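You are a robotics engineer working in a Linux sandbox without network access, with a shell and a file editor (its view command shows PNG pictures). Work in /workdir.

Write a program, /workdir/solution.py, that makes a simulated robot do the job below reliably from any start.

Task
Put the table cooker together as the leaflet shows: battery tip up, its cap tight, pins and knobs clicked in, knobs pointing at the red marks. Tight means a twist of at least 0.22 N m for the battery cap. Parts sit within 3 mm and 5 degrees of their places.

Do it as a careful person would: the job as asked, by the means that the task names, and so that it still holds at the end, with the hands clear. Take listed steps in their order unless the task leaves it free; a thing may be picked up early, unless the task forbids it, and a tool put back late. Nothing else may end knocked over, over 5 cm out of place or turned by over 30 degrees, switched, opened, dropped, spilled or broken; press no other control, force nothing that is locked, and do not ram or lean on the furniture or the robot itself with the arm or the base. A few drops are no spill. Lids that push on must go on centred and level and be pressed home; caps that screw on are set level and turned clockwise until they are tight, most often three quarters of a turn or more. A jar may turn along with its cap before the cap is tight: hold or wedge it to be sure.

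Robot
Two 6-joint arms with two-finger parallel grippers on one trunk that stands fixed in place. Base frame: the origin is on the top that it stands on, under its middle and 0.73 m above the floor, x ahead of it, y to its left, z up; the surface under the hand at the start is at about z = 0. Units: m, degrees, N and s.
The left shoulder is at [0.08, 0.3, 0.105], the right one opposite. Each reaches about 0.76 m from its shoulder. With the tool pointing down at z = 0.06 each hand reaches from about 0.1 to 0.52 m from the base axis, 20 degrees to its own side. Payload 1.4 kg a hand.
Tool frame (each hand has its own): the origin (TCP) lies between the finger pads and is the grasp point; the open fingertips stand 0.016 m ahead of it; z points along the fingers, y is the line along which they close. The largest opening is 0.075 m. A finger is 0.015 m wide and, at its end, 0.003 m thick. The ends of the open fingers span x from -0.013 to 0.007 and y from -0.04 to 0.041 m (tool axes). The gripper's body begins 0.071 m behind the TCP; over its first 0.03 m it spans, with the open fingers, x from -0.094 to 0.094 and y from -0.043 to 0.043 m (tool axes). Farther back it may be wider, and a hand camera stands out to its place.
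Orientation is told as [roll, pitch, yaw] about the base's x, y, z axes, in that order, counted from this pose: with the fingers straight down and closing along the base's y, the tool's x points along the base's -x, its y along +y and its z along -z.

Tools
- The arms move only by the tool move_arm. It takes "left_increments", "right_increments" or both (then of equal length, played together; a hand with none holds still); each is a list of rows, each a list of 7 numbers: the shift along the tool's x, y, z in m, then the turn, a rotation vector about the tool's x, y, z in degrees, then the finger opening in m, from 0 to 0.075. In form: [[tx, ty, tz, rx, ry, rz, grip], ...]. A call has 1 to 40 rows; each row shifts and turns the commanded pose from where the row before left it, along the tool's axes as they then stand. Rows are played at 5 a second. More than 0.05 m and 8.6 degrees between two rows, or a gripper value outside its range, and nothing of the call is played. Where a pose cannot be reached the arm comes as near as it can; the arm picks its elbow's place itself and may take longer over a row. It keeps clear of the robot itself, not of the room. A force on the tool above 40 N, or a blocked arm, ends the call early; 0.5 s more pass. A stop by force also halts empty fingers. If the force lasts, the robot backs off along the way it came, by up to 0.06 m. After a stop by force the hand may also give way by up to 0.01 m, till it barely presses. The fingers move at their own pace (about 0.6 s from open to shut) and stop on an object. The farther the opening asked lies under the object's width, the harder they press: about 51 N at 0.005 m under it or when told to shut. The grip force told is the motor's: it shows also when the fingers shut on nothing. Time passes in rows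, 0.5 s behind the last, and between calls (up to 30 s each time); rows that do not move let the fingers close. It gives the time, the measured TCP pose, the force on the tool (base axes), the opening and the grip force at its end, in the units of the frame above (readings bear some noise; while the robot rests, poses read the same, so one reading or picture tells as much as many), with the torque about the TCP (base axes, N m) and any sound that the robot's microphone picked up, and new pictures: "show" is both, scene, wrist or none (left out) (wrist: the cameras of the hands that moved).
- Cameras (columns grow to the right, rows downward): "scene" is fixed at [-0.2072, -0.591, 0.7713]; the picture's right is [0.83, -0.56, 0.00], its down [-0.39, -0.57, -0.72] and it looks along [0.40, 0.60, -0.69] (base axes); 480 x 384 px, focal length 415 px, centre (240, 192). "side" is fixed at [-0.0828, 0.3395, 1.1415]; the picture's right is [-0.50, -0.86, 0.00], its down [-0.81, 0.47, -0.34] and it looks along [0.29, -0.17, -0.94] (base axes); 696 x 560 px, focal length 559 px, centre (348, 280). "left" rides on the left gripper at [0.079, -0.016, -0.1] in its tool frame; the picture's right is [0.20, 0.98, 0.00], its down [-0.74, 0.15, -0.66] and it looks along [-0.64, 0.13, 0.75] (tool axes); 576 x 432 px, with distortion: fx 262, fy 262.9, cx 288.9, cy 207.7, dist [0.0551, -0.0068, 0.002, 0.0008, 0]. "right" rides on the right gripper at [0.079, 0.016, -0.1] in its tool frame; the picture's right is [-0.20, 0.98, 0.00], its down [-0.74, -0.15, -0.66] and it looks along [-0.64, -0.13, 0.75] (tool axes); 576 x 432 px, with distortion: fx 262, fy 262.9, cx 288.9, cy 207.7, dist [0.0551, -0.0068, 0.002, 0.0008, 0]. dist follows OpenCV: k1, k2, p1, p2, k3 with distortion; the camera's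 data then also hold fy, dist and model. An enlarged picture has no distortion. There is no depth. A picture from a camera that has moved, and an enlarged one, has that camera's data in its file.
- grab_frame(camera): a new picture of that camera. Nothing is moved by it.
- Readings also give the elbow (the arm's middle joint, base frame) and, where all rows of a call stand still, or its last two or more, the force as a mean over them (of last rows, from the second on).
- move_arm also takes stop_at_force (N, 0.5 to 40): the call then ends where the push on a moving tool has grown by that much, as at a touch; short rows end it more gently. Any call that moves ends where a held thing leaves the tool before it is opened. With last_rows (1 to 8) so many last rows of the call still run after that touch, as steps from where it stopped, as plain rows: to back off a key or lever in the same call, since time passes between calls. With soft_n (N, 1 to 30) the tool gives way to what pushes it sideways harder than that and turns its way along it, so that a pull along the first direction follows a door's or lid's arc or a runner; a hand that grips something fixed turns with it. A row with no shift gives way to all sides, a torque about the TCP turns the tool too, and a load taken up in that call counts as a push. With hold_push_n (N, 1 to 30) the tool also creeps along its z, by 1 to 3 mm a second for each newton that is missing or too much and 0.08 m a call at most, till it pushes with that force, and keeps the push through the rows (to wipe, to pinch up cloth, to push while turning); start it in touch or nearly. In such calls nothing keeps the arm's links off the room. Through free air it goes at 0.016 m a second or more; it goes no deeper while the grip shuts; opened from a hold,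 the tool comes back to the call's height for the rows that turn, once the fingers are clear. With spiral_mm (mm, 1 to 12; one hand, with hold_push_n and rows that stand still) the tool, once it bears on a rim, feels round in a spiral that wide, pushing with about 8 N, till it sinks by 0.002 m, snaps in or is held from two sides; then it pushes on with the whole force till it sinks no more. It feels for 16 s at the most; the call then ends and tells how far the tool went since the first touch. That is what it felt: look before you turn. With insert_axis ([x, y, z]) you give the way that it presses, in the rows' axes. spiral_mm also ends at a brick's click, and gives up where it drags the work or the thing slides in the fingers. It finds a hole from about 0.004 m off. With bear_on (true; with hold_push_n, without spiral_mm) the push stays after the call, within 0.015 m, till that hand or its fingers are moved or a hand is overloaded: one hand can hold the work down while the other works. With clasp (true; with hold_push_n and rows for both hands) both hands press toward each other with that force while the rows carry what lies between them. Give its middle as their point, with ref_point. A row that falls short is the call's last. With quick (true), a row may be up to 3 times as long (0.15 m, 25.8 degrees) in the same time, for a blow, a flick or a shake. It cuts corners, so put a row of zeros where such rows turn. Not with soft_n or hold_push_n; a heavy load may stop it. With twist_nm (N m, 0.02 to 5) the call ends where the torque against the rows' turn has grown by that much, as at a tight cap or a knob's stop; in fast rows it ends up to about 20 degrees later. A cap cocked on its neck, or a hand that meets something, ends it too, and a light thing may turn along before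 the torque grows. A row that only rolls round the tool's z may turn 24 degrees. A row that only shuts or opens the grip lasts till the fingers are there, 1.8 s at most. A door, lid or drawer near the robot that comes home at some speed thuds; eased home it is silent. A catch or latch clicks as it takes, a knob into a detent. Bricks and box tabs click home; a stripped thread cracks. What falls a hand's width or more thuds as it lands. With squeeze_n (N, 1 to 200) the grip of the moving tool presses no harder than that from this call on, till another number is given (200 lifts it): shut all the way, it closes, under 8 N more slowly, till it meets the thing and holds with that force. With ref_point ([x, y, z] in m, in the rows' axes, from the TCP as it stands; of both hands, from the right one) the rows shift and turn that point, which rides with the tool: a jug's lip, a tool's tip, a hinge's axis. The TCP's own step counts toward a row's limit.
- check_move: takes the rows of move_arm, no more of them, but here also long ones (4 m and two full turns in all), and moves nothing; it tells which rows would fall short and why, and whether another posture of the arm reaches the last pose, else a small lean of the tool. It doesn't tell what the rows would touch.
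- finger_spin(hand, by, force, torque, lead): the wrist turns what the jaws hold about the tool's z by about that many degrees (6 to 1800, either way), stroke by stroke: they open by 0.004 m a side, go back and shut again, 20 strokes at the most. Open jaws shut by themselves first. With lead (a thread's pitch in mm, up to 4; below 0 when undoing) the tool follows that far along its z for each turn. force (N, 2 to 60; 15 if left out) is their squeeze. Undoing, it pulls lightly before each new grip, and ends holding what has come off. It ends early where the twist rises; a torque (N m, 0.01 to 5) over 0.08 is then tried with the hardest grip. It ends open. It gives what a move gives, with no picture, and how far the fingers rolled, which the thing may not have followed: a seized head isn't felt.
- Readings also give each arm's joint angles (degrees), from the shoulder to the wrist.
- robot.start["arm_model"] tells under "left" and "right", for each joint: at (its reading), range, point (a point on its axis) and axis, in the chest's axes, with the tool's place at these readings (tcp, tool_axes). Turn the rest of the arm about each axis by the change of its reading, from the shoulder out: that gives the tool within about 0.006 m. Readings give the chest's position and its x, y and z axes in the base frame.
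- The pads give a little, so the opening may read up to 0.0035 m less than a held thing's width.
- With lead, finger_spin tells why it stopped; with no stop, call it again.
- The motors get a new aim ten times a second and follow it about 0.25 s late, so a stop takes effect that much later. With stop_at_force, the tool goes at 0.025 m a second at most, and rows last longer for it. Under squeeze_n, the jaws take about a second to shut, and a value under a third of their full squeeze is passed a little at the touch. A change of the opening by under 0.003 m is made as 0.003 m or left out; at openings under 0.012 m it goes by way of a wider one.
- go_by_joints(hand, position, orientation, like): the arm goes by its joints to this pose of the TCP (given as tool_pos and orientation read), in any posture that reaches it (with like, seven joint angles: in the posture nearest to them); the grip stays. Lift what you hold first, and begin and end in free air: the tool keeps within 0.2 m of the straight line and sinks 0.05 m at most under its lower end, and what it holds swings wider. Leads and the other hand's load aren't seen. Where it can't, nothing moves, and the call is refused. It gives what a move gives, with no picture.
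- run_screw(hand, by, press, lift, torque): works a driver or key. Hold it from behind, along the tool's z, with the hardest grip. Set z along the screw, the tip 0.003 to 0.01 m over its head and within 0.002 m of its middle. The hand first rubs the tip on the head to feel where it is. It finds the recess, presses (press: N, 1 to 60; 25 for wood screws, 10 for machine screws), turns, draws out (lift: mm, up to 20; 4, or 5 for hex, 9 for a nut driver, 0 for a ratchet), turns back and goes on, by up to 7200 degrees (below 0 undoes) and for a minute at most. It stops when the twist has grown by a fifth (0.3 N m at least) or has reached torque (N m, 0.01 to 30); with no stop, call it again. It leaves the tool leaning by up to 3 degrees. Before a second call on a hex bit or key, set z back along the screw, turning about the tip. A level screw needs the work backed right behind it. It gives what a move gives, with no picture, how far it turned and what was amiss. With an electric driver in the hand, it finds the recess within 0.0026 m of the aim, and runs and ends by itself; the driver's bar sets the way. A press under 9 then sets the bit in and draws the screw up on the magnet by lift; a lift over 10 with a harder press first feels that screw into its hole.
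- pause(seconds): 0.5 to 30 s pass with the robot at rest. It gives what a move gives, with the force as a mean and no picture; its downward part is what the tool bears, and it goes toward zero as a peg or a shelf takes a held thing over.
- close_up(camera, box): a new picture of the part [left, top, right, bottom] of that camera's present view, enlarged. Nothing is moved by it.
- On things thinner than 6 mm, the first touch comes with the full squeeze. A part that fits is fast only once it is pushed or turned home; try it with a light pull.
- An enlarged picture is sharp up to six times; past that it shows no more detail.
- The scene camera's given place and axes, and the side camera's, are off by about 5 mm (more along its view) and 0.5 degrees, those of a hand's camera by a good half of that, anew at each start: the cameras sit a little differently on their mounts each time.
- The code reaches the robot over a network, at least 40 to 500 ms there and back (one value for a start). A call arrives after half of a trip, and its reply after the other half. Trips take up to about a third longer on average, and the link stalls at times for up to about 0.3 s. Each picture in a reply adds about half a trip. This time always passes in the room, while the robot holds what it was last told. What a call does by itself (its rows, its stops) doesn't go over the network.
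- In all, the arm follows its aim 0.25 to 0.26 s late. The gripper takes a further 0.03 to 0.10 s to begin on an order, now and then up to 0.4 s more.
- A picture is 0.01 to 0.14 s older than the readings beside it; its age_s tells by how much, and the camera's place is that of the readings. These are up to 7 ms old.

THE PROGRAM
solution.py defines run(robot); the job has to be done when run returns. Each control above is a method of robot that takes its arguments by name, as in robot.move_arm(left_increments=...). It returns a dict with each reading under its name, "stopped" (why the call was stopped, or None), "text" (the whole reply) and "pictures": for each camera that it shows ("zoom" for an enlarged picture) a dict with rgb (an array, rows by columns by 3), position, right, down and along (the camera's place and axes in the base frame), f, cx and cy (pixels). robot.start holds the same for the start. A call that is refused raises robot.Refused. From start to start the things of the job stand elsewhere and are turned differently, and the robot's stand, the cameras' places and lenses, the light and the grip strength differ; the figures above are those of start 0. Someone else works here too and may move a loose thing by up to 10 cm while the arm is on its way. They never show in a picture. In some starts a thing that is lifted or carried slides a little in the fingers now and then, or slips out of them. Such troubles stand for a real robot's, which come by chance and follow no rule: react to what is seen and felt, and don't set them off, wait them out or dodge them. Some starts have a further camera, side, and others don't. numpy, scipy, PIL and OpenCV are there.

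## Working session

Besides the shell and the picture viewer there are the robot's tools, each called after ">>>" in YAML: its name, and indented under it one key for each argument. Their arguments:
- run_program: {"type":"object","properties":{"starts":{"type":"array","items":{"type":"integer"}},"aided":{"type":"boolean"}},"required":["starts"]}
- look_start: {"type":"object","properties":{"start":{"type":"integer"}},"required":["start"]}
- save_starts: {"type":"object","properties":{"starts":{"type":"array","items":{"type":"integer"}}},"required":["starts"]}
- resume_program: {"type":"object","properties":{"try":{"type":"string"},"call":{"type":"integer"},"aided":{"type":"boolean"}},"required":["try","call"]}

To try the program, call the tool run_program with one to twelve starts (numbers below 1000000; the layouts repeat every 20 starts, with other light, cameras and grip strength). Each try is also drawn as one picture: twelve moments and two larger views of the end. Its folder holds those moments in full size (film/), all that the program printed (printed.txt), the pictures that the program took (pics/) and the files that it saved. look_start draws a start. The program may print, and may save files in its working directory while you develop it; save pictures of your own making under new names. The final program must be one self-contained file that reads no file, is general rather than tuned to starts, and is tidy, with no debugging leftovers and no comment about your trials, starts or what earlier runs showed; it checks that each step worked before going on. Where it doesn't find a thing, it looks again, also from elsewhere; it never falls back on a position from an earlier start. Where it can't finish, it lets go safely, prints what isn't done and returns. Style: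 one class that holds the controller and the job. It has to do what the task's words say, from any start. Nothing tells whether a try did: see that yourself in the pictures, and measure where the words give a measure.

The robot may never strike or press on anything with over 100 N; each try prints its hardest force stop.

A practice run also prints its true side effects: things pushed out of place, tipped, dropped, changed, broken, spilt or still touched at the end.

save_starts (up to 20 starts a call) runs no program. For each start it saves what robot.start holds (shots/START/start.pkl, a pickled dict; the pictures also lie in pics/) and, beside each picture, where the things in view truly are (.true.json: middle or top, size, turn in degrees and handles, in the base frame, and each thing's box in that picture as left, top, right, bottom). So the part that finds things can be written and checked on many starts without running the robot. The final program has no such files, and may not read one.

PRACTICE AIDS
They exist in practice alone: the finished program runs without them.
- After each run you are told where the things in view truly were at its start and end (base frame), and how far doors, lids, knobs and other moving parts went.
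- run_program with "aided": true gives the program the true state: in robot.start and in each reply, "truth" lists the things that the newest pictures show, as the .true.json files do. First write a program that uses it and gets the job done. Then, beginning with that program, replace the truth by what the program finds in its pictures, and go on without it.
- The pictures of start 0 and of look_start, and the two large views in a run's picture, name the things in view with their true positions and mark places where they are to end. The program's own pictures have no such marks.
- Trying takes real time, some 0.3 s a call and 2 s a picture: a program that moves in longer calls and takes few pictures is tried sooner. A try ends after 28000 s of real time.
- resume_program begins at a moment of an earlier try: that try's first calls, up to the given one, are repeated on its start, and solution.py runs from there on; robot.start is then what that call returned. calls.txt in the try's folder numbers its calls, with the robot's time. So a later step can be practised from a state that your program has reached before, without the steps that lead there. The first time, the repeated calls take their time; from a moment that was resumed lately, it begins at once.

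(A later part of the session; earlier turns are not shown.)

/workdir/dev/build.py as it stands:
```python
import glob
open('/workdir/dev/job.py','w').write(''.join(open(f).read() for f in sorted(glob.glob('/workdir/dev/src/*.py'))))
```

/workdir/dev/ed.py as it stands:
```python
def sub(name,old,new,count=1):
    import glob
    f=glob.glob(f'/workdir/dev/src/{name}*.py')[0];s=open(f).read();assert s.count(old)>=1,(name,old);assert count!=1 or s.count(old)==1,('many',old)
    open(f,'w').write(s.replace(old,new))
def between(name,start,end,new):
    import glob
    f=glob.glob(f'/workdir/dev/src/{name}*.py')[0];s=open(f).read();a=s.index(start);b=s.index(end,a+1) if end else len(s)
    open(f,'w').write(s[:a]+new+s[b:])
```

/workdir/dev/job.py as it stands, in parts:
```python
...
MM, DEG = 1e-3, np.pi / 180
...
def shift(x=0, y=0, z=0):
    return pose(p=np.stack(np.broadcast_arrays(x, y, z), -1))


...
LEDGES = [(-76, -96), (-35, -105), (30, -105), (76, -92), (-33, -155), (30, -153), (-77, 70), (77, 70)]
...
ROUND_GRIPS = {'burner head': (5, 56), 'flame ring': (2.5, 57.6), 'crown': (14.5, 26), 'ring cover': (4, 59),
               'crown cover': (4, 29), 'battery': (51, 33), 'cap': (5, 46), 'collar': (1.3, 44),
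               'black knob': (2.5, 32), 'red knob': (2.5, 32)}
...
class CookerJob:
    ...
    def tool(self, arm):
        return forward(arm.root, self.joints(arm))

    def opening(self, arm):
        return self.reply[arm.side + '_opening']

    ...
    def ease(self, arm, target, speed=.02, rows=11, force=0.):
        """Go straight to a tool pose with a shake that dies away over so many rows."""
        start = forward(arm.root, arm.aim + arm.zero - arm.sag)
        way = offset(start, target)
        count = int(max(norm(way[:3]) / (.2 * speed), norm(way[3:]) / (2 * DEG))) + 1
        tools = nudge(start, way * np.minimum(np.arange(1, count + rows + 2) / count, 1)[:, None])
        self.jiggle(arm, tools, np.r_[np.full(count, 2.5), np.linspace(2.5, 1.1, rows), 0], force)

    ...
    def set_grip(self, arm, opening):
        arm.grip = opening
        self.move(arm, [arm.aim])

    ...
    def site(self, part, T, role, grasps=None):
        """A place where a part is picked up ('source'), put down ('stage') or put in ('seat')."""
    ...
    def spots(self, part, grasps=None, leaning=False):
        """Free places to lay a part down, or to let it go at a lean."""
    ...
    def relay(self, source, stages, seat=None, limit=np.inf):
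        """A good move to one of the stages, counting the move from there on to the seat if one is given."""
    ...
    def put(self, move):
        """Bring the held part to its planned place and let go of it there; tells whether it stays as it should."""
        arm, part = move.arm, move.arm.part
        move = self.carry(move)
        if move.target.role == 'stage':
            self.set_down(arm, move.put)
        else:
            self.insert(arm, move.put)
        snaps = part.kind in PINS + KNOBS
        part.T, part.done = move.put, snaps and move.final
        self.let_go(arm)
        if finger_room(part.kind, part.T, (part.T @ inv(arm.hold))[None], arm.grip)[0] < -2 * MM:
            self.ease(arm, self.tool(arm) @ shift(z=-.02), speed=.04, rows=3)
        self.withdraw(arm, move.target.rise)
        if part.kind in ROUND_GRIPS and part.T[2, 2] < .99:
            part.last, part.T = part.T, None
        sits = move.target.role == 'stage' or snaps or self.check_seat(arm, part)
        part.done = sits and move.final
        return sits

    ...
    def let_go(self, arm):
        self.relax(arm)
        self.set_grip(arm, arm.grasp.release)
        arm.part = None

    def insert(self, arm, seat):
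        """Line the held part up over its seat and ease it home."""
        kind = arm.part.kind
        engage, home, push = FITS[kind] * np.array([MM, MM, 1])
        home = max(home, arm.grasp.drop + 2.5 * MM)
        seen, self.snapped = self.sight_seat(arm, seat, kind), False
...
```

```bash
cd /workdir/runs; for d in 030_start3*; do echo -n "$(stat -c %y $d/film.png | cut -c12-19) "; done; echo; head -3 030_start304/calls.txt | cut -c1-200; grep -n -i "limit\|stopped" 030_start304/calls.txt | cut -c1-160 | head; grep -n -i "limit\|stopped" 030_start311/calls.txt | cut -c1-160 | head; cat /workdir/dev/raw.py; ls 030_start304/pics | sed -n 200,215p; sed -n 2650,2703p /workdir/dev/job.py
```

```text
00:00:00 00:00:00 00:00:00 00:00:00 00:00:00 00:00:00 00:00:00 00:00:00 00:00:00 00:00:00 00:00:00 00:00:00 
1 5.9 s move_arm
2 10.5 s move_arm
3 14.8 s go_by_joints
import sys,glob;sys.path.insert(0,'/workdir/dev')
from debug import *
from show import sheet
"""raw.py RUN s:n ...: raw snapshots"""
I=[]
for a in sys.argv[2:]:
    s,n=a.split(':');f=min(glob.glob(f'/workdir/runs/{sys.argv[1]}*start{s}/snap/*.pkl'),key=lambda f:abs(int(f[-8:-4])+.1-int(n)))
    I.append(gam(pickle.load(open(f,'rb'))[1].rgb,.55))
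w=576 if len(I)<7 else 432
sheet(I,'/tmp/a.png',min(len(I),1750//w),(w,w*3//4))
142_left.png
147_left.json
147_left.png
148_zoom.json
148_zoom.png
149_zoom.json
149_zoom.png
154_zoom.json
154_zoom.png
157_zoom.json
157_zoom.png
163_zoom.json
163_zoom.png
167_zoom.json
167_zoom.png
168_zoom.json
                went_well = True
            elif self.pick(move):
                T = move.put
                went_well = self.put(move)
        finally:
            if not went_well:
                self.setbacks[twin.kind].append(T @ move.grasp.T)

    def finished(self, part):
        return part.done and (part.kind != 'cap' or self.cap_tight)

    def fit_part(self, part):
        """Get one part to its seat, trying again where something goes amiss."""
        trouble = 'it does not sit right'
        if part.kind == 'pot rest':
            self.choose_seat(part)
        for _ in range(24):
            try:
                if any(arm.part for arm in self.arms):
                    self.recover()
                self.advance(part)
            except RuntimeError as mishap:
                trouble = mishap
                print(f'A setback with the {part.name}: {mishap}.')
                with suppress(RuntimeError):
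                    self.recover()
            if self.finished(part):
                return
        raise RuntimeError(f'the {part.name} could not be fitted: {trouble}')

    def clear_hands(self):
        """Put down what is still held and draw both hands away."""
        for arm in self.arms:
            if arm.part:
                with suppress(RuntimeError):
                    self.recover()
            with suppress(RuntimeError):
                self.park(arm)

    def run(self):
        try:
            self.prepare()
            self.survey()
            for part in self.parts:
                self.fit_part(part)
        except (RuntimeError, LookupError) as trouble:
            print(f'Stopped: {trouble}.')
        self.clear_hands()
        left_over = [part.name for part in self.parts if not self.finished(part)]
        print('Not done: ' + ', '.join(left_over) + '.' if left_over else 'The cooker is put together.')


def run(robot):
    CookerJob(robot).run()
```

```bash
cd /workdir/dev; grep -n "def plan_held" -A48 job.py; grep -n "def sight_load" -A42 job.py; grep -n "^def sits_right" -A16 job.py; grep -n "def park(" -A22 job.py
```

```text
2210:    def plan_held(self, arm, to_seat):
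2211-        """A move for the part in the hand as it really sits there: to its seat, or else to any free place."""
2212-        part, grasps = arm.part, [Record(**{**vars(arm.grasp), 'T': inv(arm.hold)})]
2213-        costs = np.array([[[0 if holder is arm else np.inf]] for holder in self.arms])
2214-        hand = Record(part=part, grasps=grasps, poses=[None], costs=costs, checked=costs >= 0)
2215-        move = to_seat and self.best_move(hand, self.site(part, self.seat_of(part), 'seat', grasps))
2216-        if move:
2217-            move.final = True
2218-        move = (move or self.relay(hand, self.stages(part, grasps))
2219-                or self.relay(hand, self.spots(part, grasps, leaning=part.kind in ROUND_GRIPS)))
2220-        if not move:
2221-            raise RuntimeError(f'there is no place to put the {part.name} down')
2222-        return move
2223-
2224-    def plan_turning(self, cap):
2225-        """A move that takes the cap on its neck, with the tool poses in its frame for a long clockwise stroke."""
2226-        site, options, self.daring = self.site(cap, cap.T, 'source'), [], 0
2227-        for a, g in np.ndindex(site.costs.shape[:2]):
2228-            while self.check_site(site, a, g, every=True):
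2229-                pass
2230-            # The twist is felt best where the wrist stands over the neck, so that the big joints hardly move.
2231-            site.costs[a, g] += (norm(apply(site.grasps[g].T, WRIST_IN_TOOL - WRIST_LINK * Z)[:2]) / .017) ** 2
2232-            for steps in range(1, 16):
2233-                costs = site.costs[a, g][np.arange(36)[:, None] - np.arange(steps + 1)].max(1) + 40 / steps
2234-                options.append((costs.min(), a, g, costs.argmin(), steps))
2235-        cost, a, g, first, steps = min(options)
2236-        if cost == np.inf:
2237-            raise RuntimeError('the hands have no room to turn the cap')
2238-        arc = turn(2, (first - np.linspace(0, steps, 4 * steps + 1)) * 10 * DEG) @ site.grasps[g].T
2239-        return Record(arm=self.arms[a], grasp=site.grasps[g], source=site, take=site.poses[first], arc=arc)
2240-
2241-
2242-    # ------------------------------------------------------------ measuring at close range
2243-
2244-    def zoom(self, arm, kind, T, margin):
2245-        """An enlarged view of a thing and its surroundings."""
2246-        around = margin * np.vstack([np.eye(3), -np.eye(3)])
2247-        return self.picture(arm, (apply(T, SKINS[kind][:, :3])[:, None] + around).reshape(-1, 3))
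2248-
2249-    def sight_part(self, arm, part, T, reach):
2250-        """Where a loose part that should be near T is; None if it is not there."""
2251-        doubt = None
2252-        if part.kind == 'pot rest' and T[2, 2] > .99:
2253-            # A standing rest shows only its edge, so its distance is taken from what it stands in.
2254-            T, doubt = self.sight_seat(arm, part.T, part.kind), spread(.4, 2)
2255-        elif part.kind not in PINS and abs(T[2, 1 if part.kind == 'pot rest' else 2]) < .9999:
2256-            borne = abs(on_table(part.kind, T) - T).max() < 4 * MM
2257-            doubt = spread((6, 6, 2 if borne else 6), 5, inv(T) @ pose(p=apply(T, middle_of(part.kind))))
2258-        view = self.zoom(arm, part.kind, T, reach)
2264:    def sight_load(self, arm):
2265-        """Measure how the part sits in the fingers, where it may have swung or slid."""
2266-        kind, pads = arm.part.kind, shift(z=.012)
2267-        view = self.zoom(arm, kind, self.tool(arm) @ arm.hold, .014)
2268-        tool, hand = self.tool(arm), self.scenery(arm, [arm.part])[-1:]
2269-        doubt = (spread(.5, (3, 6, 1.5), inv(arm.anchor) @ pads)
2270-                 + spread((0, 0, 1.2), 0, pose((tool @ arm.anchor)[:3, :3].T)))
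2271-        found = self.match(view, kind, [tool @ arm.anchor], .008, hand, doubt)
2272-        if found.score < .75:
2273-            drop, roll, pitch = np.array(list(product(range(0, 19, 3), (-8, 0, 8), range(-24, 25, 8)))).T
2274-            slips = raised(tool, -drop * MM) @ pads @ turn(0, roll * DEG) @ turn(1, pitch * DEG) @ inv(pads)
2275-            again = self.match(view, kind, slips @ arm.anchor, .003, hand, doubt)
2276-            found = again if again.merit > found.merit + .045 else found
2277-        if found.score < RECOGNISED:
2278-            raise RuntimeError(f'the {kind} is not in the hand as it should be')
2279-        if apart(kind, tool @ arm.anchor, found.T, 2 * MM, 4 * DEG):
2280-            arm.anchor = inv(tool) @ found.T
2281-            found = fit(view, SHAPES[kind], found.T, found.T, doubt, hand, (2, 1.5, 1.3))
2282-        arm.hold = inv(tool) @ found.T
2283-
2284-    def sight_seat(self, arm, seat, kind):
2285-        """Where a seat is, as this camera sees the cooker or the rack and what is already on it."""
2286-        def together(things):
2287-            return [s for thing in things for s in moved(SHAPES[thing.kind], inv(base.T) @ thing.T)]
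2288-
2289-        if kind == 'pot rest' and seat[2, 3] < .03:
2290-            base = self.rack
2291-            built = hosts = [base] + [part for part in self.things() if part.kind == kind and part.T[2, 2] > .99
2292-                                      and norm((part.T - base.T)[:3, 3]) < 2 * RACK_PITCH]
2293-        else:
2294-            # Pan, guard, rests and cap have play, so the last word goes to what holds the part.
2295-            base = self.cooker
2296-            built = [base] + [part for part in self.parts if part.done]
2297-            hosts = [thing for thing in built
2298-                     if (thing.kind == 'wind guard' if kind == 'pot rest' else thing.kind not in LOOSE + ('cap',))]
2299-        view = self.zoom(arm, kind, seat, max(.075 - np.ptp(SKINS[kind][:, 0]) / 2, .015))
2300-        solids, scenery, frame = together(built), self.scenery(arm, built), inv(base.T) @ seat
2301-        starts = [T for _, T in slide(view, solids, base.T, .07 * view.f[0], scenery, count=2)] + [base.T, *base.seen]
2302-        rough = max((fit(view, solids, T, base.T, spread((5, 5, 2), (.35, .35, 1), frame), scenery, (7, 5, 3, 2, 1.3))
2303-                     for T in starts), key=lambda f: f.score, default=None)
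2304-        if not rough or rough.score < .35:
2305-            raise RuntimeError(f'the seat of the {kind} is not to be seen')
2306-        base.seen = [rough.T]
485:def sits_right(kind, seat, T):
486-    """Whether a part that is measured at T is in its seat, with no side of it riding up."""
487-    slack = 1.6 if kind in ('battery', 'cap') else 1
488-    riding = norm(np.cross(seat[:3, 2], T[:3, 2])) * np.ptp(SKINS[kind][:, 0]) / 2
489-    angle = 2.7 if kind == 'wind guard' else 4 * slack
490-    return riding < slack * 2.3 * MM and not apart(kind, seat, T, slack * 2.7 * MM, angle * DEG)
491-
492-
493-def overlap(first, second):
494-    """Whether two things cannot both be where they are said to be; a pin may lie in a part of another colour."""
495-    kinds = {first.kind, second.kind}
496-    if kinds & set(PINS) and kinds <= set(LOOKS) and LOOKS[first.kind][0] != LOOKS[second.kind][0]:
497-        return False
498-    depths = [distance(SHAPES[a.kind], apply(inv(a.T) @ b.T, middle_of(b.kind)[None]))[0]
499-              for a, b in ((first, second), (second, first))]
500-    return min(depths) < -MM or first.kind == second.kind and norm((first.T - second.T)[:3, 3]) < .02
501-
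1516:    def park(self, arm):
1517-        if not (self.parked(arm) or self.make_way(arm, arm.park)):
1518-            raise RuntimeError(f'the {arm.side} arm cannot draw back')
1519-
1520-    def postures(self, arm, tools):
1521-        """True joint angles for tool poses, and the room left at the joint limits."""
1522-        q, room = inverse(arm.root, tools)
1523-        return q, np.minimum(room + 3 * DEG, np.minimum(q - arm.zero - JOINT_MIN, JOINT_MAX - q + arm.zero).min(-1))
1524-
1525-    # ------------------------------------------------------------ viewpoints
1526-
1527-    def viewpoints(self, arm, targets, near, far, steep=40, count=60):
1528-        """Free postures from which the camera sees one of the targets clear of the hand."""
1529-        uniform, tries = self.random.uniform, 6000
1530-        target = targets[self.random.integers(len(targets), size=tries)]
1531-        rise = np.arcsin(uniform(np.sin(steep * DEG), 1, tries))
1532-        eye = (pose(p=target) @ turn(2, uniform(-np.pi, np.pi, tries)) @ turn(1, np.pi / 2 + rise)
1533-               @ shift(z=-uniform(near, far, tries)) @ turn(2, uniform(-np.pi, np.pi, tries))
1534-               @ turn(0, uniform(-24, -8, tries) * DEG) @ turn(1, uniform(-15, 15, tries) * DEG))
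1535-        q, room = self.postures(arm, eye @ inv(arm.mount))
1536-        good = np.flatnonzero(room > 4 * DEG)[:3 * count]
1537-        if len(good):
1538-            gap, height = self.clearance(arm, q[good], arm.grip, self.load(arm))
```

```bash
cd /workdir; cat > /tmp/sh.py <<'EOF'
import sys,glob,json,cv2,numpy as np
def sheet(run,lo,hi,out,step=1,w=216,cols=8):
    fs=[f for f in sorted(glob.glob(f'/workdir/runs/{run}/pics/*.png'),key=lambda f:int(f.split('/')[-1].split('_')[0])) if lo<=int(f.split('/')[-1].split('_')[0])<=hi][::step]
    I=[]
    for f in fs:
        im=cv2.imread(f);im=(255*(im/255.)**.6).astype(np.uint8);im=cv2.resize(im,(w,w*3//4),interpolation=cv2.INTER_AREA)
        cv2.putText(im,f.split('/')[-1][:-4],(2,12),0,.45,(0,255,255),1);I.append(im)
    while len(I)%cols:I.append(np.zeros_like(I[0]))
    cv2.imwrite(out,np.vstack([np.hstack(I[i:i+cols]) for i in range(0,len(I),cols)]))
if __name__=='__main__':
    a=sys.argv;sheet(a[1],int(a[2]),int(a[3]),a[4],int(a[5]) if len(a)>5 else 1)
EOF
ls runs/030_start304/pics/*.png | wc -l; ls runs/030_start304/pics/ | tail -2;  awk '$2>1000 && $2<1420' runs/030_start304/calls.txt | sed -n '1p;$p'; cat runs/030_start304/pics/148_zoom.json | head -c 600; echo; python /tmp/sh.py 030_start304 370 560 /tmp/a.png; python /tmp/sh.py 030_start311 130 600 /tmp/b.png
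```

```text
319
994_zoom.json
994_zoom.png
433 1000.8 s move_arm
553 1419.9 s grab_frame
{"position": [0.1984, 0.006, 0.3857], "right": [-0.9512, 0.289, -0.1088], "down": [0.3027, 0.9424, -0.1427], "along": [0.0612, -0.1686, -0.9838], "f": 1578.9, "cx": 162.0, "cy": 763.9, "age_s": 0.026}
```

View /tmp/a.png

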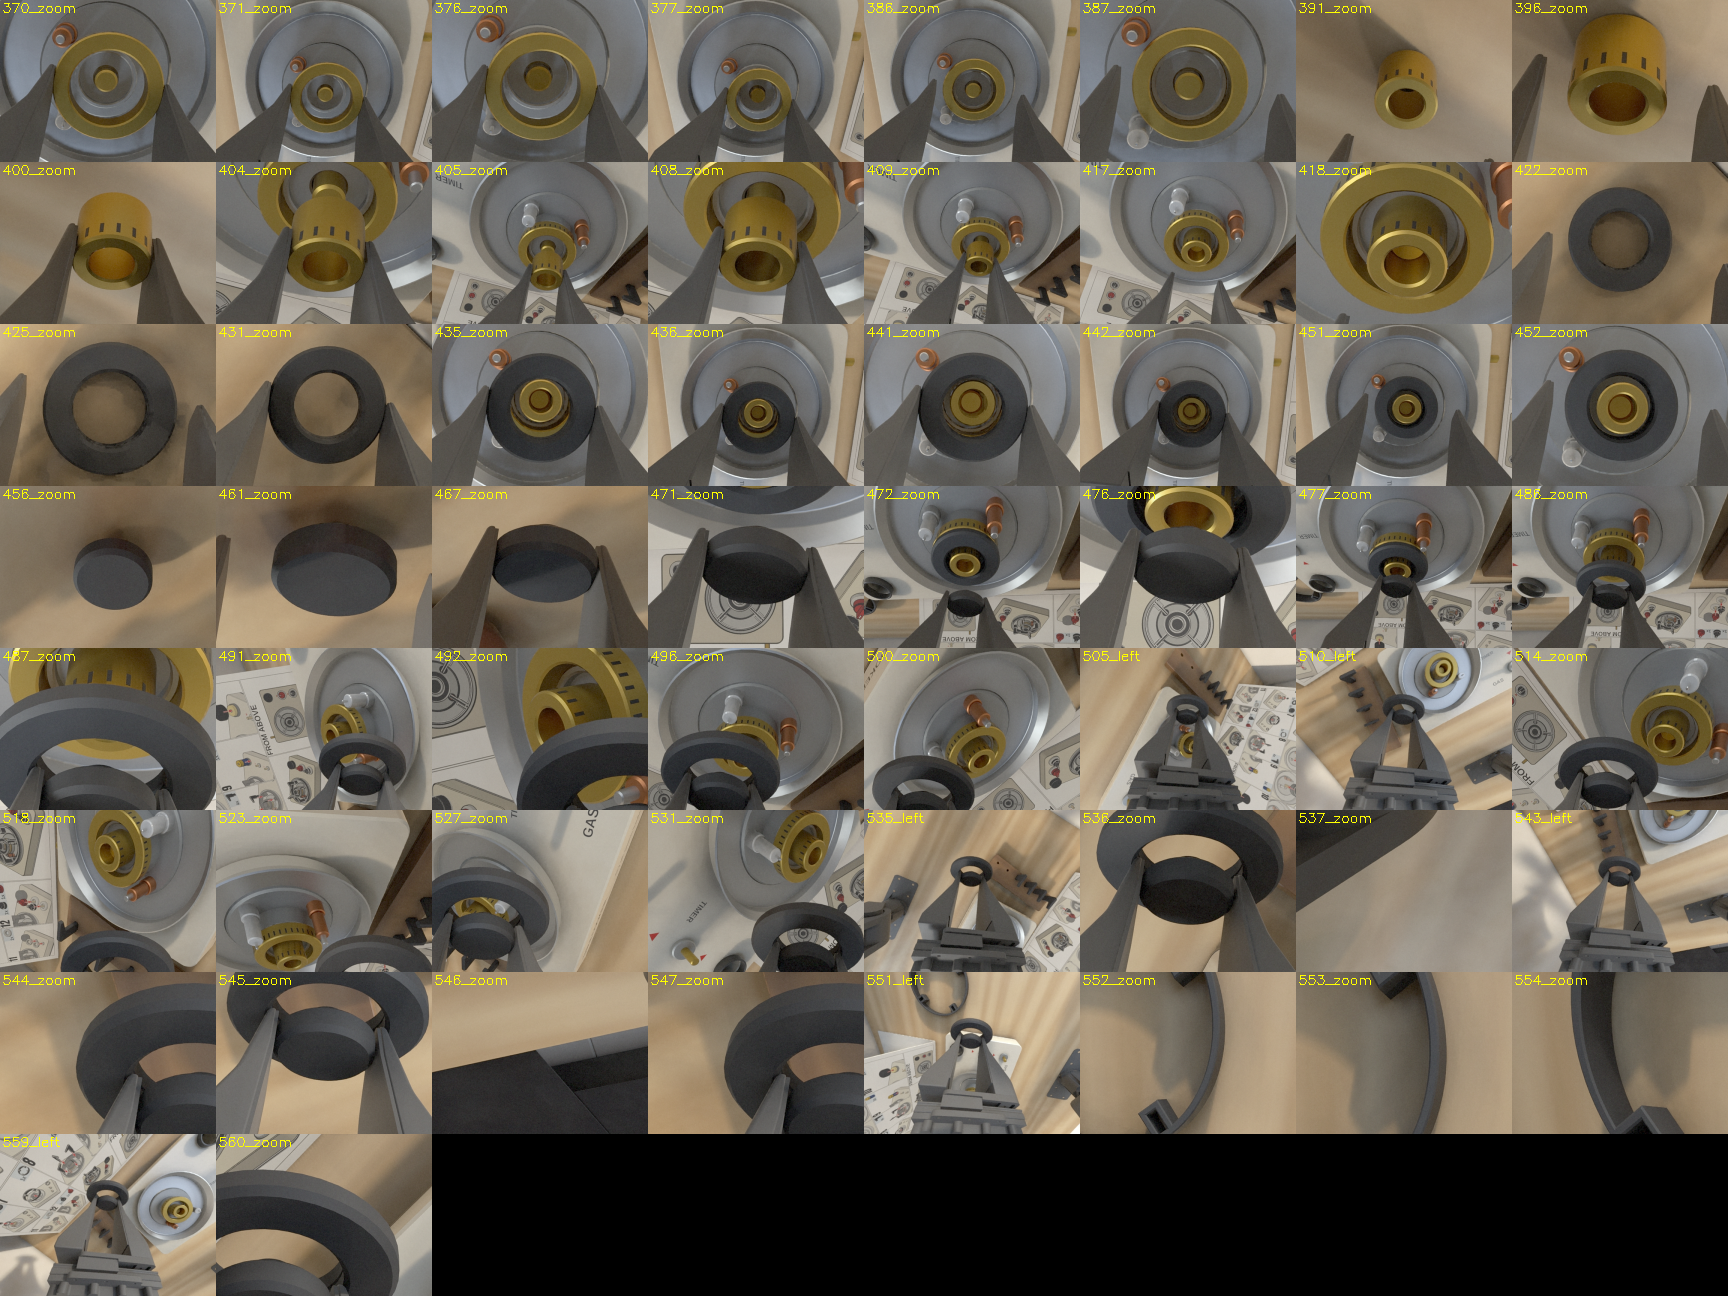

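View /tmp/b.png

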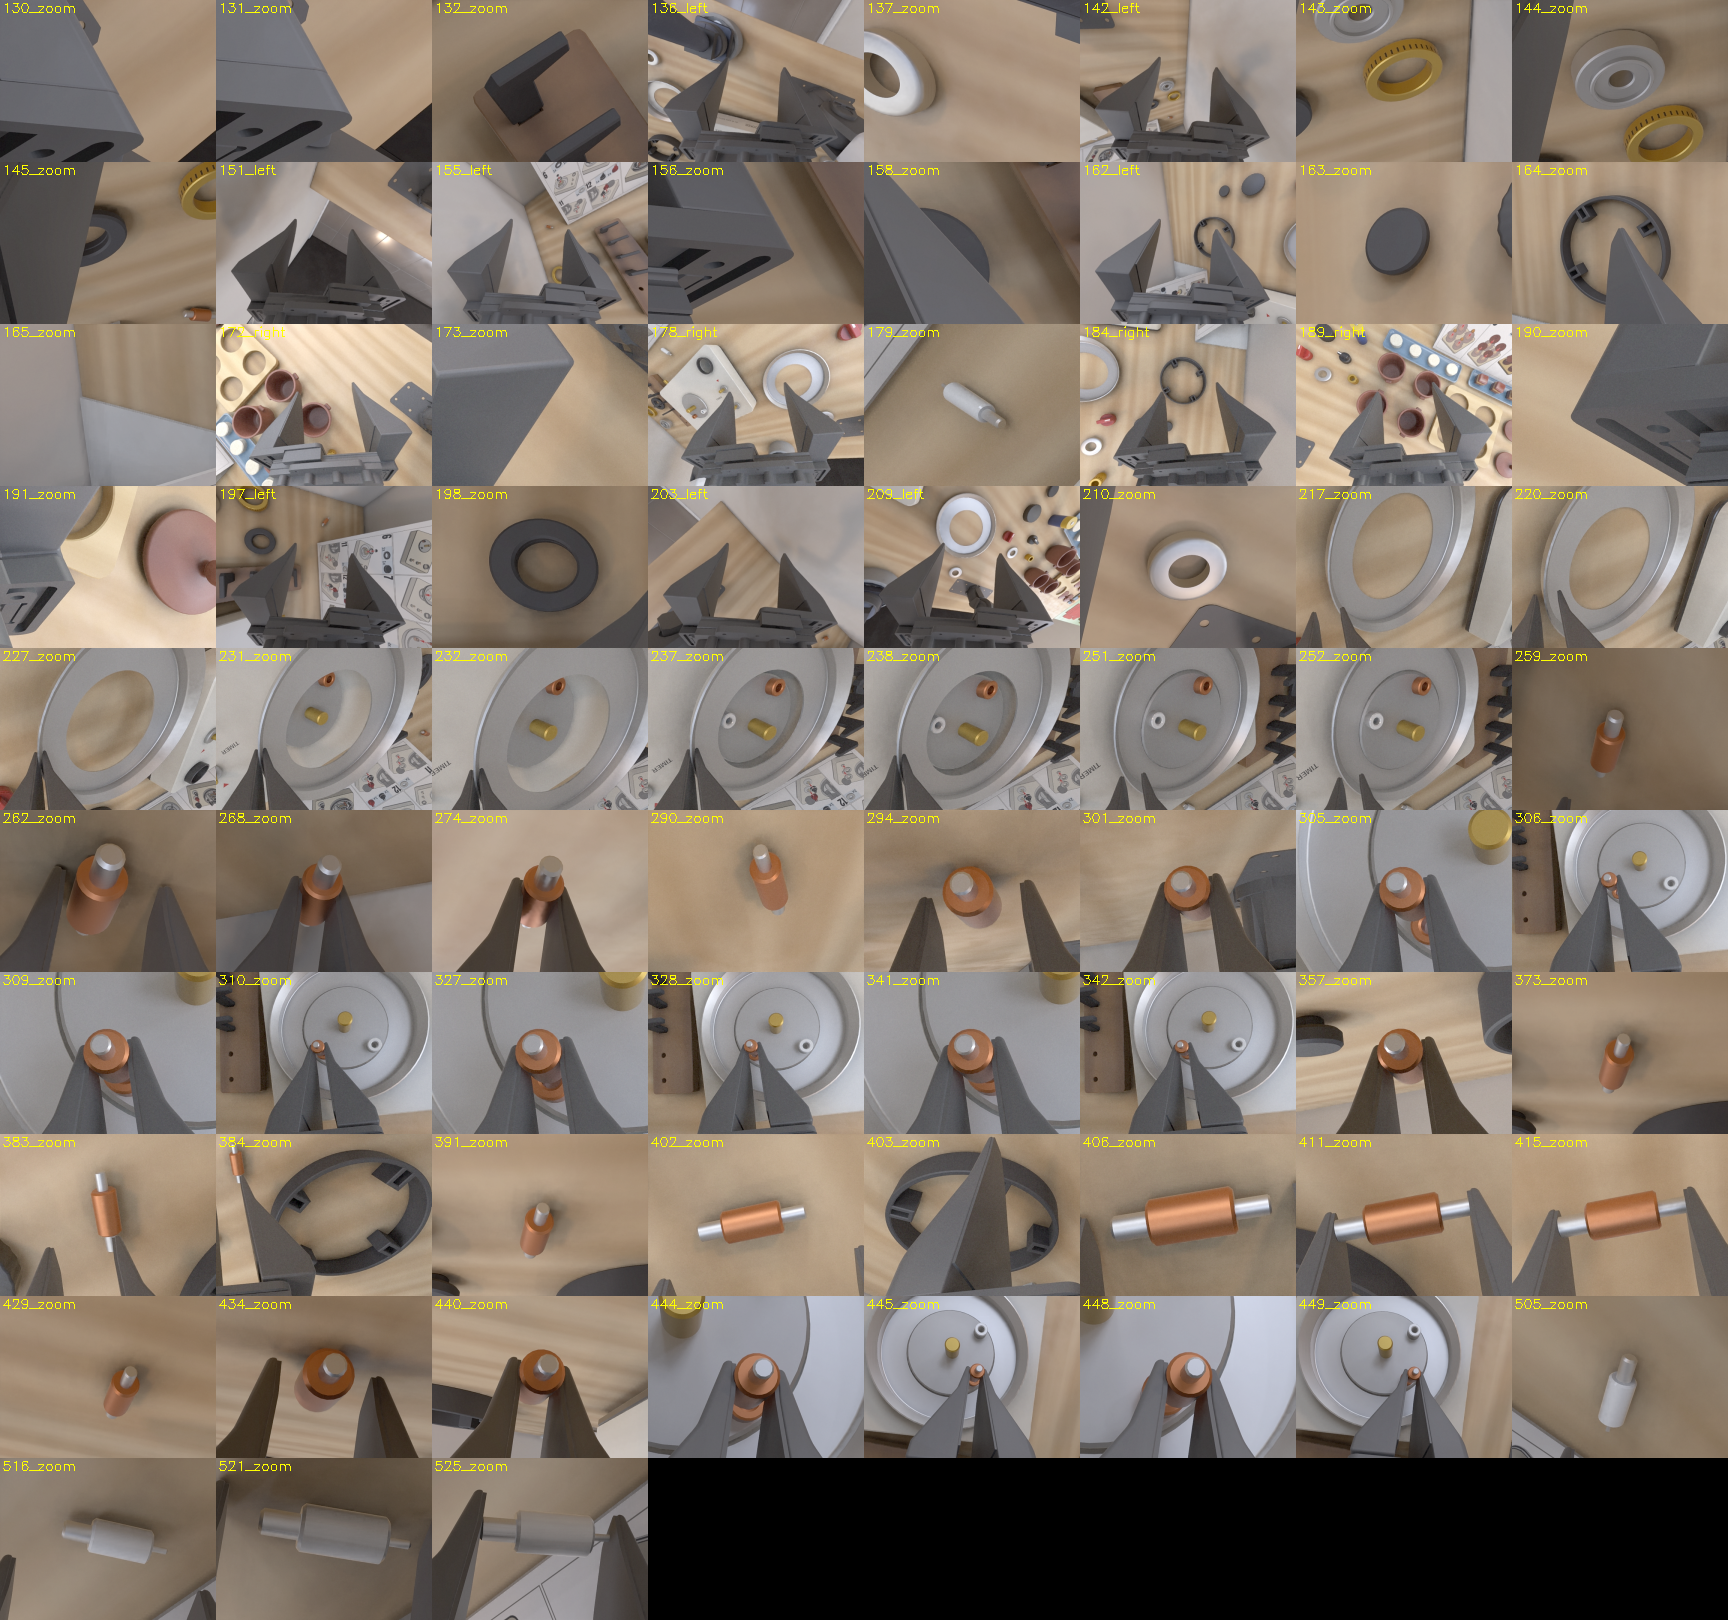

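```bash
cd /workdir/dev; sed -n 1395,1519p job.py; grep -n "def relay" -A32 job.py; grep -n "def spots" -A26 job.py; tail -36 ../runs/030_start311/calls.txt | tr '\n' ';'; cat ../runs/030_start311/pics/525_zoom.json; grep -n "crown cover\|'ring cover'" job.py | head -20
```

```text
        for q in postures:
            end = q - arm.zero + arm.sag
            count = int(1.3 * len(interpolate(aims[-1], end, .04, 7.5 * DEG))) + 1
            pace = np.minimum(np.minimum(np.arange(count) + 1, count - np.arange(count)), max(count / 5, 1))
            aims += list(aims[-1] + (end - aims[-1]) * (np.cumsum(pace) / pace.sum())[:, None])
        return aims[1:]

    def route(self, arm, goal):
        """Postures on a free way to the goal, the shortest through a lazily checked road map; None if there is none."""
        start, opening, load = self.joints(arm), max(self.opening(arm), arm.grip), self.load(arm)
        ends = np.array([start, goal])
        end_gaps, end_heights = self.clearance(arm, ends, opening, load)
        end_points = forward(arm.root, ends)[:, :3, 3]

        def free(q):
            gap, height = self.clearance(arm, q, opening, load)
            away = norm((forward(arm.root, q)[:, None, :3, 3] - end_points)[..., :2], axis=2)
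            return ((gap > np.minimum((end_gaps - 2 * MM - .2 * abs(end_gaps) + .2 * away).min(1), .018))
                    & (height > np.minimum((end_heights - 2 * MM + .6 * away).min(1), self.headroom)))

        nodes, checked = ends, {}
        for scatter in (0, .2, .35, .6, .9, .9):
            if scatter:
                mix = self.random.choice([0, 1, .3, .5, .7], (70, 1))
                fresh = start + mix * (goal - start) + scatter * self.random.normal(size=(70, 6))
                fresh[:, 1:4] += (PARK - fresh)[:, 1:4] * self.random.uniform(0, scatter, (70, 1))
                fresh = np.clip(fresh, JOINT_MIN + 3 * DEG, JOINT_MAX - 3 * DEG)
                nodes = np.vstack([nodes, fresh[self.well_posed(arm, fresh) & free(fresh)]])
            lengths = norm((nodes[:, None] - nodes) * JOINT_WEIGHT, axis=2) + .15
            for _ in range(120):
                for edge in [edge for edge, ok in checked.items() if not ok]:
                    lengths[edge] = lengths[edge[::-1]] = 0
                before, path = dijkstra(lengths, indices=1, return_predecessors=True)[1], [0]
                if before[0] < 0:
                    break
                while path[-1] != 1:
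                    path.append(before[path[-1]])
                for edge in zip(path, path[1:]):
                    if edge not in checked:
                        q = interpolate(*nodes[list(edge)], .012, 6 * DEG)
                        checked[edge] = self.well_posed(arm, q).all() and free(q[::4]).all() and free(q).all()
                    if not checked[edge]:
                        break
                else:
                    return nodes[path[1:]]
        return None

    def lead(self, arm, force):
        """How far the joints must be led for the hand or its load to push straight down."""
        return force * push_lead(arm.root, self.joints(arm), arm.hold[:3, 3] if arm.part else np.zeros(3))

    def aims_for(self, arm, tools, slack, force=0.):
        """Aims through tool poses, each joint led by a multiple of its dead band that slack gives for the postures."""
        q, room = self.postures(arm, tools)
        if room[-1] < -3 * DEG:
            raise RuntimeError(f'the {arm.side} arm does not reach that far')
        aims = q - arm.zero + arm.sag + slack(q) * dead_band(q[-1]) + self.lead(arm, force)
        return np.vstack([interpolate(arm.aim, aims[0], .03, 7 * DEG)[1:-1], aims])

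    def sweep(self, arm, tools, force=0., **options):
        """Go smoothly through tool poses, with each joint led ahead of its friction; tells whether all rows ran."""
        def ahead(q):
            pace = np.gradient(q, axis=0)
            return np.tanh(4 * pace / (abs(pace).max(0) + .02 * DEG))
        return self.play(arm, self.aims_for(arm, tools, ahead, force), **options)

    def jiggle(self, arm, tools, sizes, force=0.):
        """Go through tool poses with a slight shake that frees the joints."""
        self.move(arm, self.aims_for(arm, tools, lambda q: shake(sizes), force), quick=True)

    def ease(self, arm, target, speed=.02, rows=11, force=0.):
        """Go straight to a tool pose with a shake that dies away over so many rows."""
        start = forward(arm.root, arm.aim + arm.zero - arm.sag)
        way = offset(start, target)
        count = int(max(norm(way[:3]) / (.2 * speed), norm(way[3:]) / (2 * DEG))) + 1
        tools = nudge(start, way * np.minimum(np.arange(1, count + rows + 2) / count, 1)[:, None])
        self.jiggle(arm, tools, np.r_[np.full(count, 2.5), np.linspace(2.5, 1.1, rows), 0], force)

    def settle(self, arm, target, tolerance, tries=3):
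        """Bring the tool, or the part in it, to rest within a tolerance, learning how the joints sag."""
        goal, point = inverse(arm.root, target)[0], arm.hold if arm.part else np.eye(4)
        for _ in range(tries):
            self.ease(arm, target, speed=.04)
            error = offset(self.tool(arm) @ point, target @ point)
            miss = ((target - self.tool(arm)) @ point)[:3, 3]
            arm.sag = np.clip(arm.sag + .6 * (goal - self.joints(arm)), -DEG, DEG)
            if max(norm(miss * [1, 1, .4]), .04 * norm(error[3:])) < tolerance:
                break
        return error

    def set_grip(self, arm, opening):
        arm.grip = opening
        self.move(arm, [arm.aim])

    def well_posed(self, arm, q):
        """Which postures the arm will really take when it is told their tool poses."""
        again, room = inverse(arm.root, forward(arm.root, q))
        return (room > -4 * DEG) & (abs(again - q).max(-1) < 1e-4)

    def travel(self, arm, goal, rest=2, beyond=()):
        """Go to a posture with the other arm out of the way; tells whether it and the poses beyond are in reach."""
        self.park(self.other(arm))
        self.realign(arm)
        return self.make_way(arm, goal, rest, [inverse(arm.root, T)[0] - arm.zero for T in beyond])

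    def make_way(self, arm, goal, rest=0, beyond=()):
        for _ in range(4):
            postures = self.route(arm, goal)
            if postures is None:
                break
            aims = self.paced(arm, postures)
            if self.in_reach(arm, [*aims, *beyond]):
                self.move(arm, aims + aims[-1:] * rest)
                return True
            if norm((arm.barred[-1] - goal) * JOINT_WEIGHT) < .25:
                break
        return False

    def parked(self, arm):
        return abs(self.joints(arm) - arm.park).max() < 6 * DEG

    def park(self, arm):
        if not (self.parked(arm) or self.make_way(arm, arm.park)):
            raise RuntimeError(f'the {arm.side} arm cannot draw back')

2100:    def relay(self, source, stages, seat=None, limit=np.inf):
2101-        """A good move to one of the stages, counting the move from there on to the seat if one is given."""
2102-        ends = [source, seat] if seat else [source]
2103-        for site in ends:
2104-            for a, g in np.ndindex(site.costs.shape[:2]):
2105-                while self.check_site(site, a, g):
2106-                    pass
2107-        hopes = [sum((end.costs.min(2) + stage.costs.min(2)).min() for end in ends) for stage in stages]
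2108-        best = None
2109-        for k in np.argsort(hopes):
2110-            if hopes[k] + len(ends) >= limit:
2111-                break
2112-            onward = self.best_move(stages[k], seat, limit) if seat else Record(cost=0)
2113-            move = onward and self.best_move(source, stages[k], limit - onward.cost)
2114-            if move:
2115-                best, limit = move, move.cost + onward.cost
2116-        return best
2117-
2118-    def prop_pins(self):
2119-        """A loose pin that seems to be sunk into another thing lies on top of it."""
2120-        lifts = shift(z=np.arange(24) * MM)
2121-        for pin in self.things():
2122-            if pin.kind in PINS and not pin.done:
2123-                room = self.room_at(apply(pin.T, middle_of(pin.kind)) + lifts[:, :3, 3], [pin])
2124-                pin.T = pin.T if room[0] > 2 * MM else lifts[np.argmax(room > 5 * MM)] @ pin.T
2125-
2126-    def plan(self, part):
2127-        """The next move toward a part's seat; only if there is no other, one that may graze something."""
2128-        for self.daring in np.array([0, 2.5, 5]) * MM:
2129-            move = self.next_move(part)
2130-            if move:
2131-                return move
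2132-        return None
2074:    def spots(self, part, grasps=None, leaning=False):
2075-        """Free places to lay a part down, or to let it go at a lean."""
2076-        spots = grid((.06, .56), (-.38, .7), .02, 5 * MM).reshape(-1, 3)
2077-        poses = leaning_poses(part.kind) if leaning else lying_poses(part.kind)
2078-        radius = max(apply(poses[0], SKINS[part.kind][:, :3])[:, :2].max(), .035 if leaning else .02)
2079-        robot = np.vstack([POLE, *(np.r_[arm.root[:2, 3], 0, .17] for arm in self.arms)])
2080-        room = np.minimum(self.room_at(spots, [part]), ball_gap(np.c_[spots, 0 * spots[:, 0]], robot)) - radius
2081-        poses = poses[abs(poses[:, 2, 2]) < .1] if part.kind in PINS else poses
2082-        places = [shift(x, y) @ poses[self.random.integers(len(poses))]
2083-                  for x, y, _ in self.random.choice(spots[room > .018], 600 if leaning else 300)]
2084-        if part.kind in PINS:
2085-            places += [self.cooker.T @ shift(x * MM, y * MM, TOP * MM) @ T for x, y in LEDGES for T in poses]
2086-        return [self.site(part, T, 'stage', grasps) for T in places]
2087-
2088-    def best_move(self, source, target, limit=np.inf):
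2089-        """The cheapest arm and grasp for a move between two sites, checked as far as needed."""
2090-        while True:
2091-            costs = source.costs.min(2) + target.costs.min(2)
2092-            a, g = np.unravel_index(costs.argmin(), costs.shape)
2093-            if costs[a, g] >= limit:
2094-                return None
2095-            if not (self.check_site(source, a, g) or self.check_site(target, a, g)):
2096-                take, put = [site.poses[site.costs[a, g].argmin()] for site in (source, target)]
2097-                return Record(cost=costs[a, g], arm=self.arms[a], grasp=source.grasps[g], source=source,
2098-                              target=target, take=take, put=put, final=False)
2099-
2100-    def relay(self, source, stages, seat=None, limit=np.inf):
525 1427.6 s move_arm;526 1442.4 s move_arm;527 1444.0 s move_arm;528 1458.5 s move_arm;529 1460.0 s move_arm;530 1474.4 s move_arm;531 1476.0 s move_arm;532 1489.7 s move_arm;533 1491.3 s move_arm;534 1505.6 s move_arm;535 1507.2 s move_arm;536 1522.2 s move_arm;537 1523.8 s move_arm;538 1538.6 s move_arm;539 1540.2 s move_arm;540 1555.2 s move_arm;541 1556.7 s move_arm;542 1572.2 s move_arm;543 1573.7 s move_arm;544 1587.5 s move_arm;545 1589.1 s move_arm;546 1604.1 s move_arm;547 1605.7 s move_arm;548 1618.8 s move_arm;549 1619.7 s move_arm;550 1621.0 s move_arm;551 1622.4 s move_arm;552 1631.2 s go_by_joints;553 1632.9 s move_arm;554 1638.7 s go_by_joints;555 1640.1 s move_arm;556 1654.1 s go_by_joints;557 1655.7 s move_arm;558 1657.4 s move_arm;559 1667.0 s go_by_joints;560 1668.7 s move_arm;{"position": [0.4369, 0.2582, 0.1428], "right": [0.7633, 0.6435, -0.0564], "down": [0.4486, -0.4652, 0.7631], "along": [0.4649, -0.6078, -0.6437], "f": 1362.9, "cx": 305.7, "cy": 337.3, "age_s": 0.032}437: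    'ring cover': [turned([(18.5, 5), (28, 5), (29.5, 6.5), (29.5, 10.5), (28, 12), (18.5, 12), (17, 10.5),
439:    'crown cover': [turned(tube(0, 14.5, 6, 14, 1.5, 0, 1.5), 'dark'), turned(tube(0, 6.75, 0, 6), 'dark')],
458:         ('ring cover', 0, 0, 84, 0), ('crown cover', 0, 0, 93, 0), ('wind guard', 0, 0, 57.3, 45),
598:        'flame ring': (4, 2.5, 0), 'crown': (10, 4, 0), 'ring cover': (5, 3, 0), 'crown cover': (6, 3, 0),
614:ROUND_GRIPS = {'burner head': (5, 56), 'flame ring': (2.5, 57.6), 'crown': (14.5, 26), 'ring cover': (4, 59),
615:               'crown cover': (4, 29), 'battery': (51, 33), 'cap': (5, 46), 'collar': (1.3, 44),
620:BORES = {'flame ring': (20.3, 11.2), 'ring cover': (17, 10.5), 'collar': (11.55, 7)}
```

```bash
cd /workdir/dev; python - <<'EOF'
from ed import *
sub('9a', '''    def spots(self, part, grasps=None, leaning=False):
        """Free places to lay a part down, or to let it go at a lean."""''', '''    def spots(self, part, grasps=None, leaning=False, height=0):
        """Free places to lay a part down, or to let it go at a lean or a little above them."""''')
sub('9a', '''for x, y in LEDGES for T in poses]
        return [self.site(part, T, 'stage', grasps) for T in places]''', '''for x, y in LEDGES for T in poses]
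        return [self.site(part, shift(z=height) @ T, 'stage', grasps) for T in places]''')
sub('9a', "target=target, take=take, put=put, final=False)", "target=target, take=take, put=put, final=False, exact=True)")
sub('9a', '''        if not move:
            raise RuntimeError(f'there is no place to put the {part.name} down')
''', '''        if not move:
            # Where the fingertips stand out beyond the part, they reach the table before it does.
            move = self.relay(hand, self.spots(part, grasps, height=.015))
            if not move:
                raise RuntimeError(f'there is no place to put the {part.name} down')
            move.exact = False
''')
sub('9b', "        if part.kind in ROUND_GRIPS and part.T[2, 2] < .99:", "        if not move.exact or part.kind in ROUND_GRIPS and part.T[2, 2] < .99:")
sub('9b', '''        self.set_grip(arm, arm.grasp.release)
        arm.part = None
''', '''        self.set_grip(arm, arm.grasp.release)
        if arm.part.kind == 'crown cover' and self.opening(arm) < (arm.grasp.width + arm.grasp.release) / 2:
            # Fingertips that cannot part are in the ring cover's bore, and would lift it off.
            self.set_grip(arm, 0)
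            self.ease(arm, shift(z=5 * MM) @ self.tool(arm), rows=5)
            self.set_grip(arm, arm.grasp.release)
        arm.part = None
''')
EOF
python build.py; python lint.py; diff job_v030.py job.py | head -60; grep -n "release" job.py; grep -n "    def site" -A34 job.py; grep -n "self.let_go\|self.put(" job.py; head -30 t18.py; ls ../runs/027*start*1/ck_* ../runs/02[5-7]*[13579]1/ck_* 2>/dev/null | head -30
```

```text
2712 lines
2074,2075c2074,2075
<     def spots(self, part, grasps=None, leaning=False):
<         """Free places to lay a part down, or to let it go at a lean."""
---
>     def spots(self, part, grasps=None, leaning=False, height=0):
>         """Free places to lay a part down, or to let it go at a lean or a little above them."""
2086c2086
<         return [self.site(part, T, 'stage', grasps) for T in places]
---
>         return [self.site(part, shift(z=height) @ T, 'stage', grasps) for T in places]
2098c2098
<                               target=target, take=take, put=put, final=False)
---
>                               target=target, take=take, put=put, final=False, exact=True)
2221c2221,2225
<             raise RuntimeError(f'there is no place to put the {part.name} down')
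---
>             # Where the fingertips stand out beyond the part, they reach the table before it does.
>             move = self.relay(hand, self.spots(part, grasps, height=.015))
>             if not move:
>                 raise RuntimeError(f'there is no place to put the {part.name} down')
>             move.exact = False
2411c2415
<         if part.kind in ROUND_GRIPS and part.T[2, 2] < .99:
---
>         if not move.exact or part.kind in ROUND_GRIPS and part.T[2, 2] < .99:
2462a2467,2471
>         if arm.part.kind == 'crown cover' and self.opening(arm) < (arm.grasp.width + arm.grasp.release) / 2:
>             # Fingertips that cannot part are in the ring cover's bore, and would lift it off.
>             self.set_grip(arm, 0)
>             self.ease(arm, shift(z=5 * MM) @ self.tool(arm), rows=5)
>             self.set_grip(arm, arm.grasp.release)
632:                  release=max(width + 7, 12.1) * MM, drop=drop * MM)
2020:        opening = site.grasps[g].opening if site.role == 'source' else site.grasps[g].release
2466:        self.set_grip(arm, arm.grasp.release)
2467:        if arm.part.kind == 'crown cover' and self.opening(arm) < (arm.grasp.width + arm.grasp.release) / 2:
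2471:            self.set_grip(arm, arm.grasp.release)
1987:    def site(self, part, T, role, grasps=None):
1988-        """A place where a part is picked up ('source'), put down ('stage') or put in ('seat')."""
1989-        low = apply(T, SKINS[part.kind][:, :3])[:, 2].min()
1990-        rise = clear_height(part.kind) + .025 - 2.5 * self.daring if role == 'seat' or low > 2 * MM else .04
1991-        poses, grasps = symmetries(part.kind, T), grasps or GRASPS[part.kind]
1992-        if role == 'stage' and len(poses) > 4:
1993-            poses = poses[::2]
1994-        tools = np.array([shift(z=grasp.drop * (role == 'seat')) @ poses @ grasp.T for grasp in grasps])
1995-        costs, usable = np.full((2, *tools.shape[:2]), np.inf), tools[..., 2, 2] < -.4
1996-        for arm, cost in zip(self.arms, costs):
1997-            U = tools[usable]
1998-            there, *above = self.postures(arm, np.array([U, shift(z=rise) @ U, raised(U, rise)]))[1]
1999-            room = np.minimum(there + self.daring / (3 * MM) * DEG, np.min(above, 0) + self.daring / (2 * MM) * DEG)
2000-            sight = (U @ arm.mount)[:, :3, 3] - apply(T, middle_of(part.kind))
2001-            steepness = np.arcsin(sight[:, 2] / norm(sight, axis=1))
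2002-            cost[usable] = (np.where(room < 2.5 * DEG, np.inf, np.maximum(1.6 - room / (10 * DEG), 0) ** 2)
2003-                            + np.maximum(2 - steepness / (22 * DEG), 0) ** 2 * (2 if role == 'seat' else .5)
2004-                            + 4 * (1 + U[:, 2, 2]) ** 2)
2005-        costs += np.array([grasp.cost for grasp in grasps])[:, None] / 2
2006-        costs += lean_cost(part.kind, T) if role == 'stage' and part.kind in ROUND_GRIPS else 0
2007-        blame = sum(np.exp(-(((tools - tool) / [.65, .65, .65, .04]) ** 2).sum((2, 3)))
2008-                    for tool in self.setbacks[part.kind])
2009-        costs += np.where(blame > 3.5, np.inf, 4 * blame)
2010-        return Record(part=part, T=T, role=role, rise=rise, poses=poses, grasps=grasps, tools=tools, costs=costs,
2011-                      checked=np.zeros(costs.shape, bool))
2012-
2013-    def check_site(self, site, a, g, every=False):
2014-        """Add the cost of near misses to the best unchecked ways for one arm and grasp; tells if any was due."""
2015-        arm, costs, checked, push = self.arms[a], site.costs[a, g], site.checked[a, g], FITS[site.part.kind][2]
2016-        if checked[costs.argmin()] and not every or costs[~checked].min(initial=np.inf) == np.inf:
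2017-            return False
2018-        due = [k for k in np.argsort(costs) if not checked[k] and costs[k] < np.inf][:6]
2019-        tools = raised(site.tools[g, due][:, None], np.array([0, .3, .65, 1]) * site.rise)
2020-        opening = site.grasps[g].opening if site.role == 'source' else site.grasps[g].release
2021-        costs[due] += self.crowding(arm, tools, opening, site.part)
2393:            self.let_go(arm)
2411:        self.let_go(arm)
2636:                self.put(self.plan_held(arm, False))
2662:                went_well = self.put(move)
import sys,os,glob;sys.path.insert(0,'/workdir/dev');os.chdir('/tmp')
from pl import *
j=state('/workdir/runs/'+sys.argv[1])
for i,p in enumerate(j.parts):
    for s in range(4*(i in eval(sys.argv[2]))):
        t=time.time();T=[q.T for q in j.parts];j.prop_pins();[print('propped',q.name,(q.T-U)[2,3]) for q,U in zip(j.parts,T) if q.T is not U and abs(q.T-U).max()>0]
        m=j.plan(p);print(i,m and (m.source.part.name,show(m),j.daring),round(time.time()-t),flush=True)
        if not m: break
        w=m.source.part
        if w.kind==p.kind: w.T,p.T=p.T,w.T;w=p
        w.T=m.target.T
        if m.final: break
    p.T=j.seat_of(p);p.done=True
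../runs/025_start151/ck_00.pkl
../runs/025_start151/ck_01.pkl
../runs/025_start151/ck_02.pkl
../runs/025_start151/ck_03.pkl
../runs/025_start151/ck_04.pkl
../runs/025_start151/ck_05.pkl
../runs/025_start151/ck_06.pkl
../runs/025_start151/ck_07.pkl
../runs/025_start151/ck_08.pkl
../runs/025_start151/ck_09.pkl
../runs/025_start151/ck_10.pkl
../runs/025_start151/ck_11.pkl
../runs/025_start151/ck_12.pkl
../runs/025_start151/ck_13.pkl
../runs/025_start151/ck_14.pkl
../runs/025_start151/ck_15.pkl
../runs/025_start151/ck_16.pkl
../runs/025_start151/ck_17.pkl
../runs/025_start151/ck_survey.pkl
../runs/026_start171/ck_03.pkl
../runs/026_start171/ck_04.pkl
../runs/026_start171/ck_05.pkl
../runs/026_start171/ck_06.pkl
../runs/026_start171/ck_07.pkl
../runs/026_start171/ck_survey.pkl
../runs/027_start181/ck_00.pkl
../runs/027_start181/ck_01.pkl
../runs/027_start181/ck_02.pkl
../runs/027_start181/ck_03.pkl
../runs/027_start181/ck_04.pkl
```

```bash
cd /workdir/runs; for r in 025 026 027; do for d in ${r}_start*; do echo -n "${d#*start}:$(wc -l < $d/calls.txt) "; done; echo; done
```

```text
143:934 146:1078 148:1225 149:1006 150:973 151:1114 152:949 154:935 155:1076 157:856 158:1036 159:1057 
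160:343 161:474 162:528 163:603 165:660 167:552 168:484 169:685 170:568 171:421 172:672 173:516 
180:1140 181:981 182:999 184:968 185:1162 186:1169 187:1273 188:1109 193:1118 195:1023 196:1022 197:1132 
```

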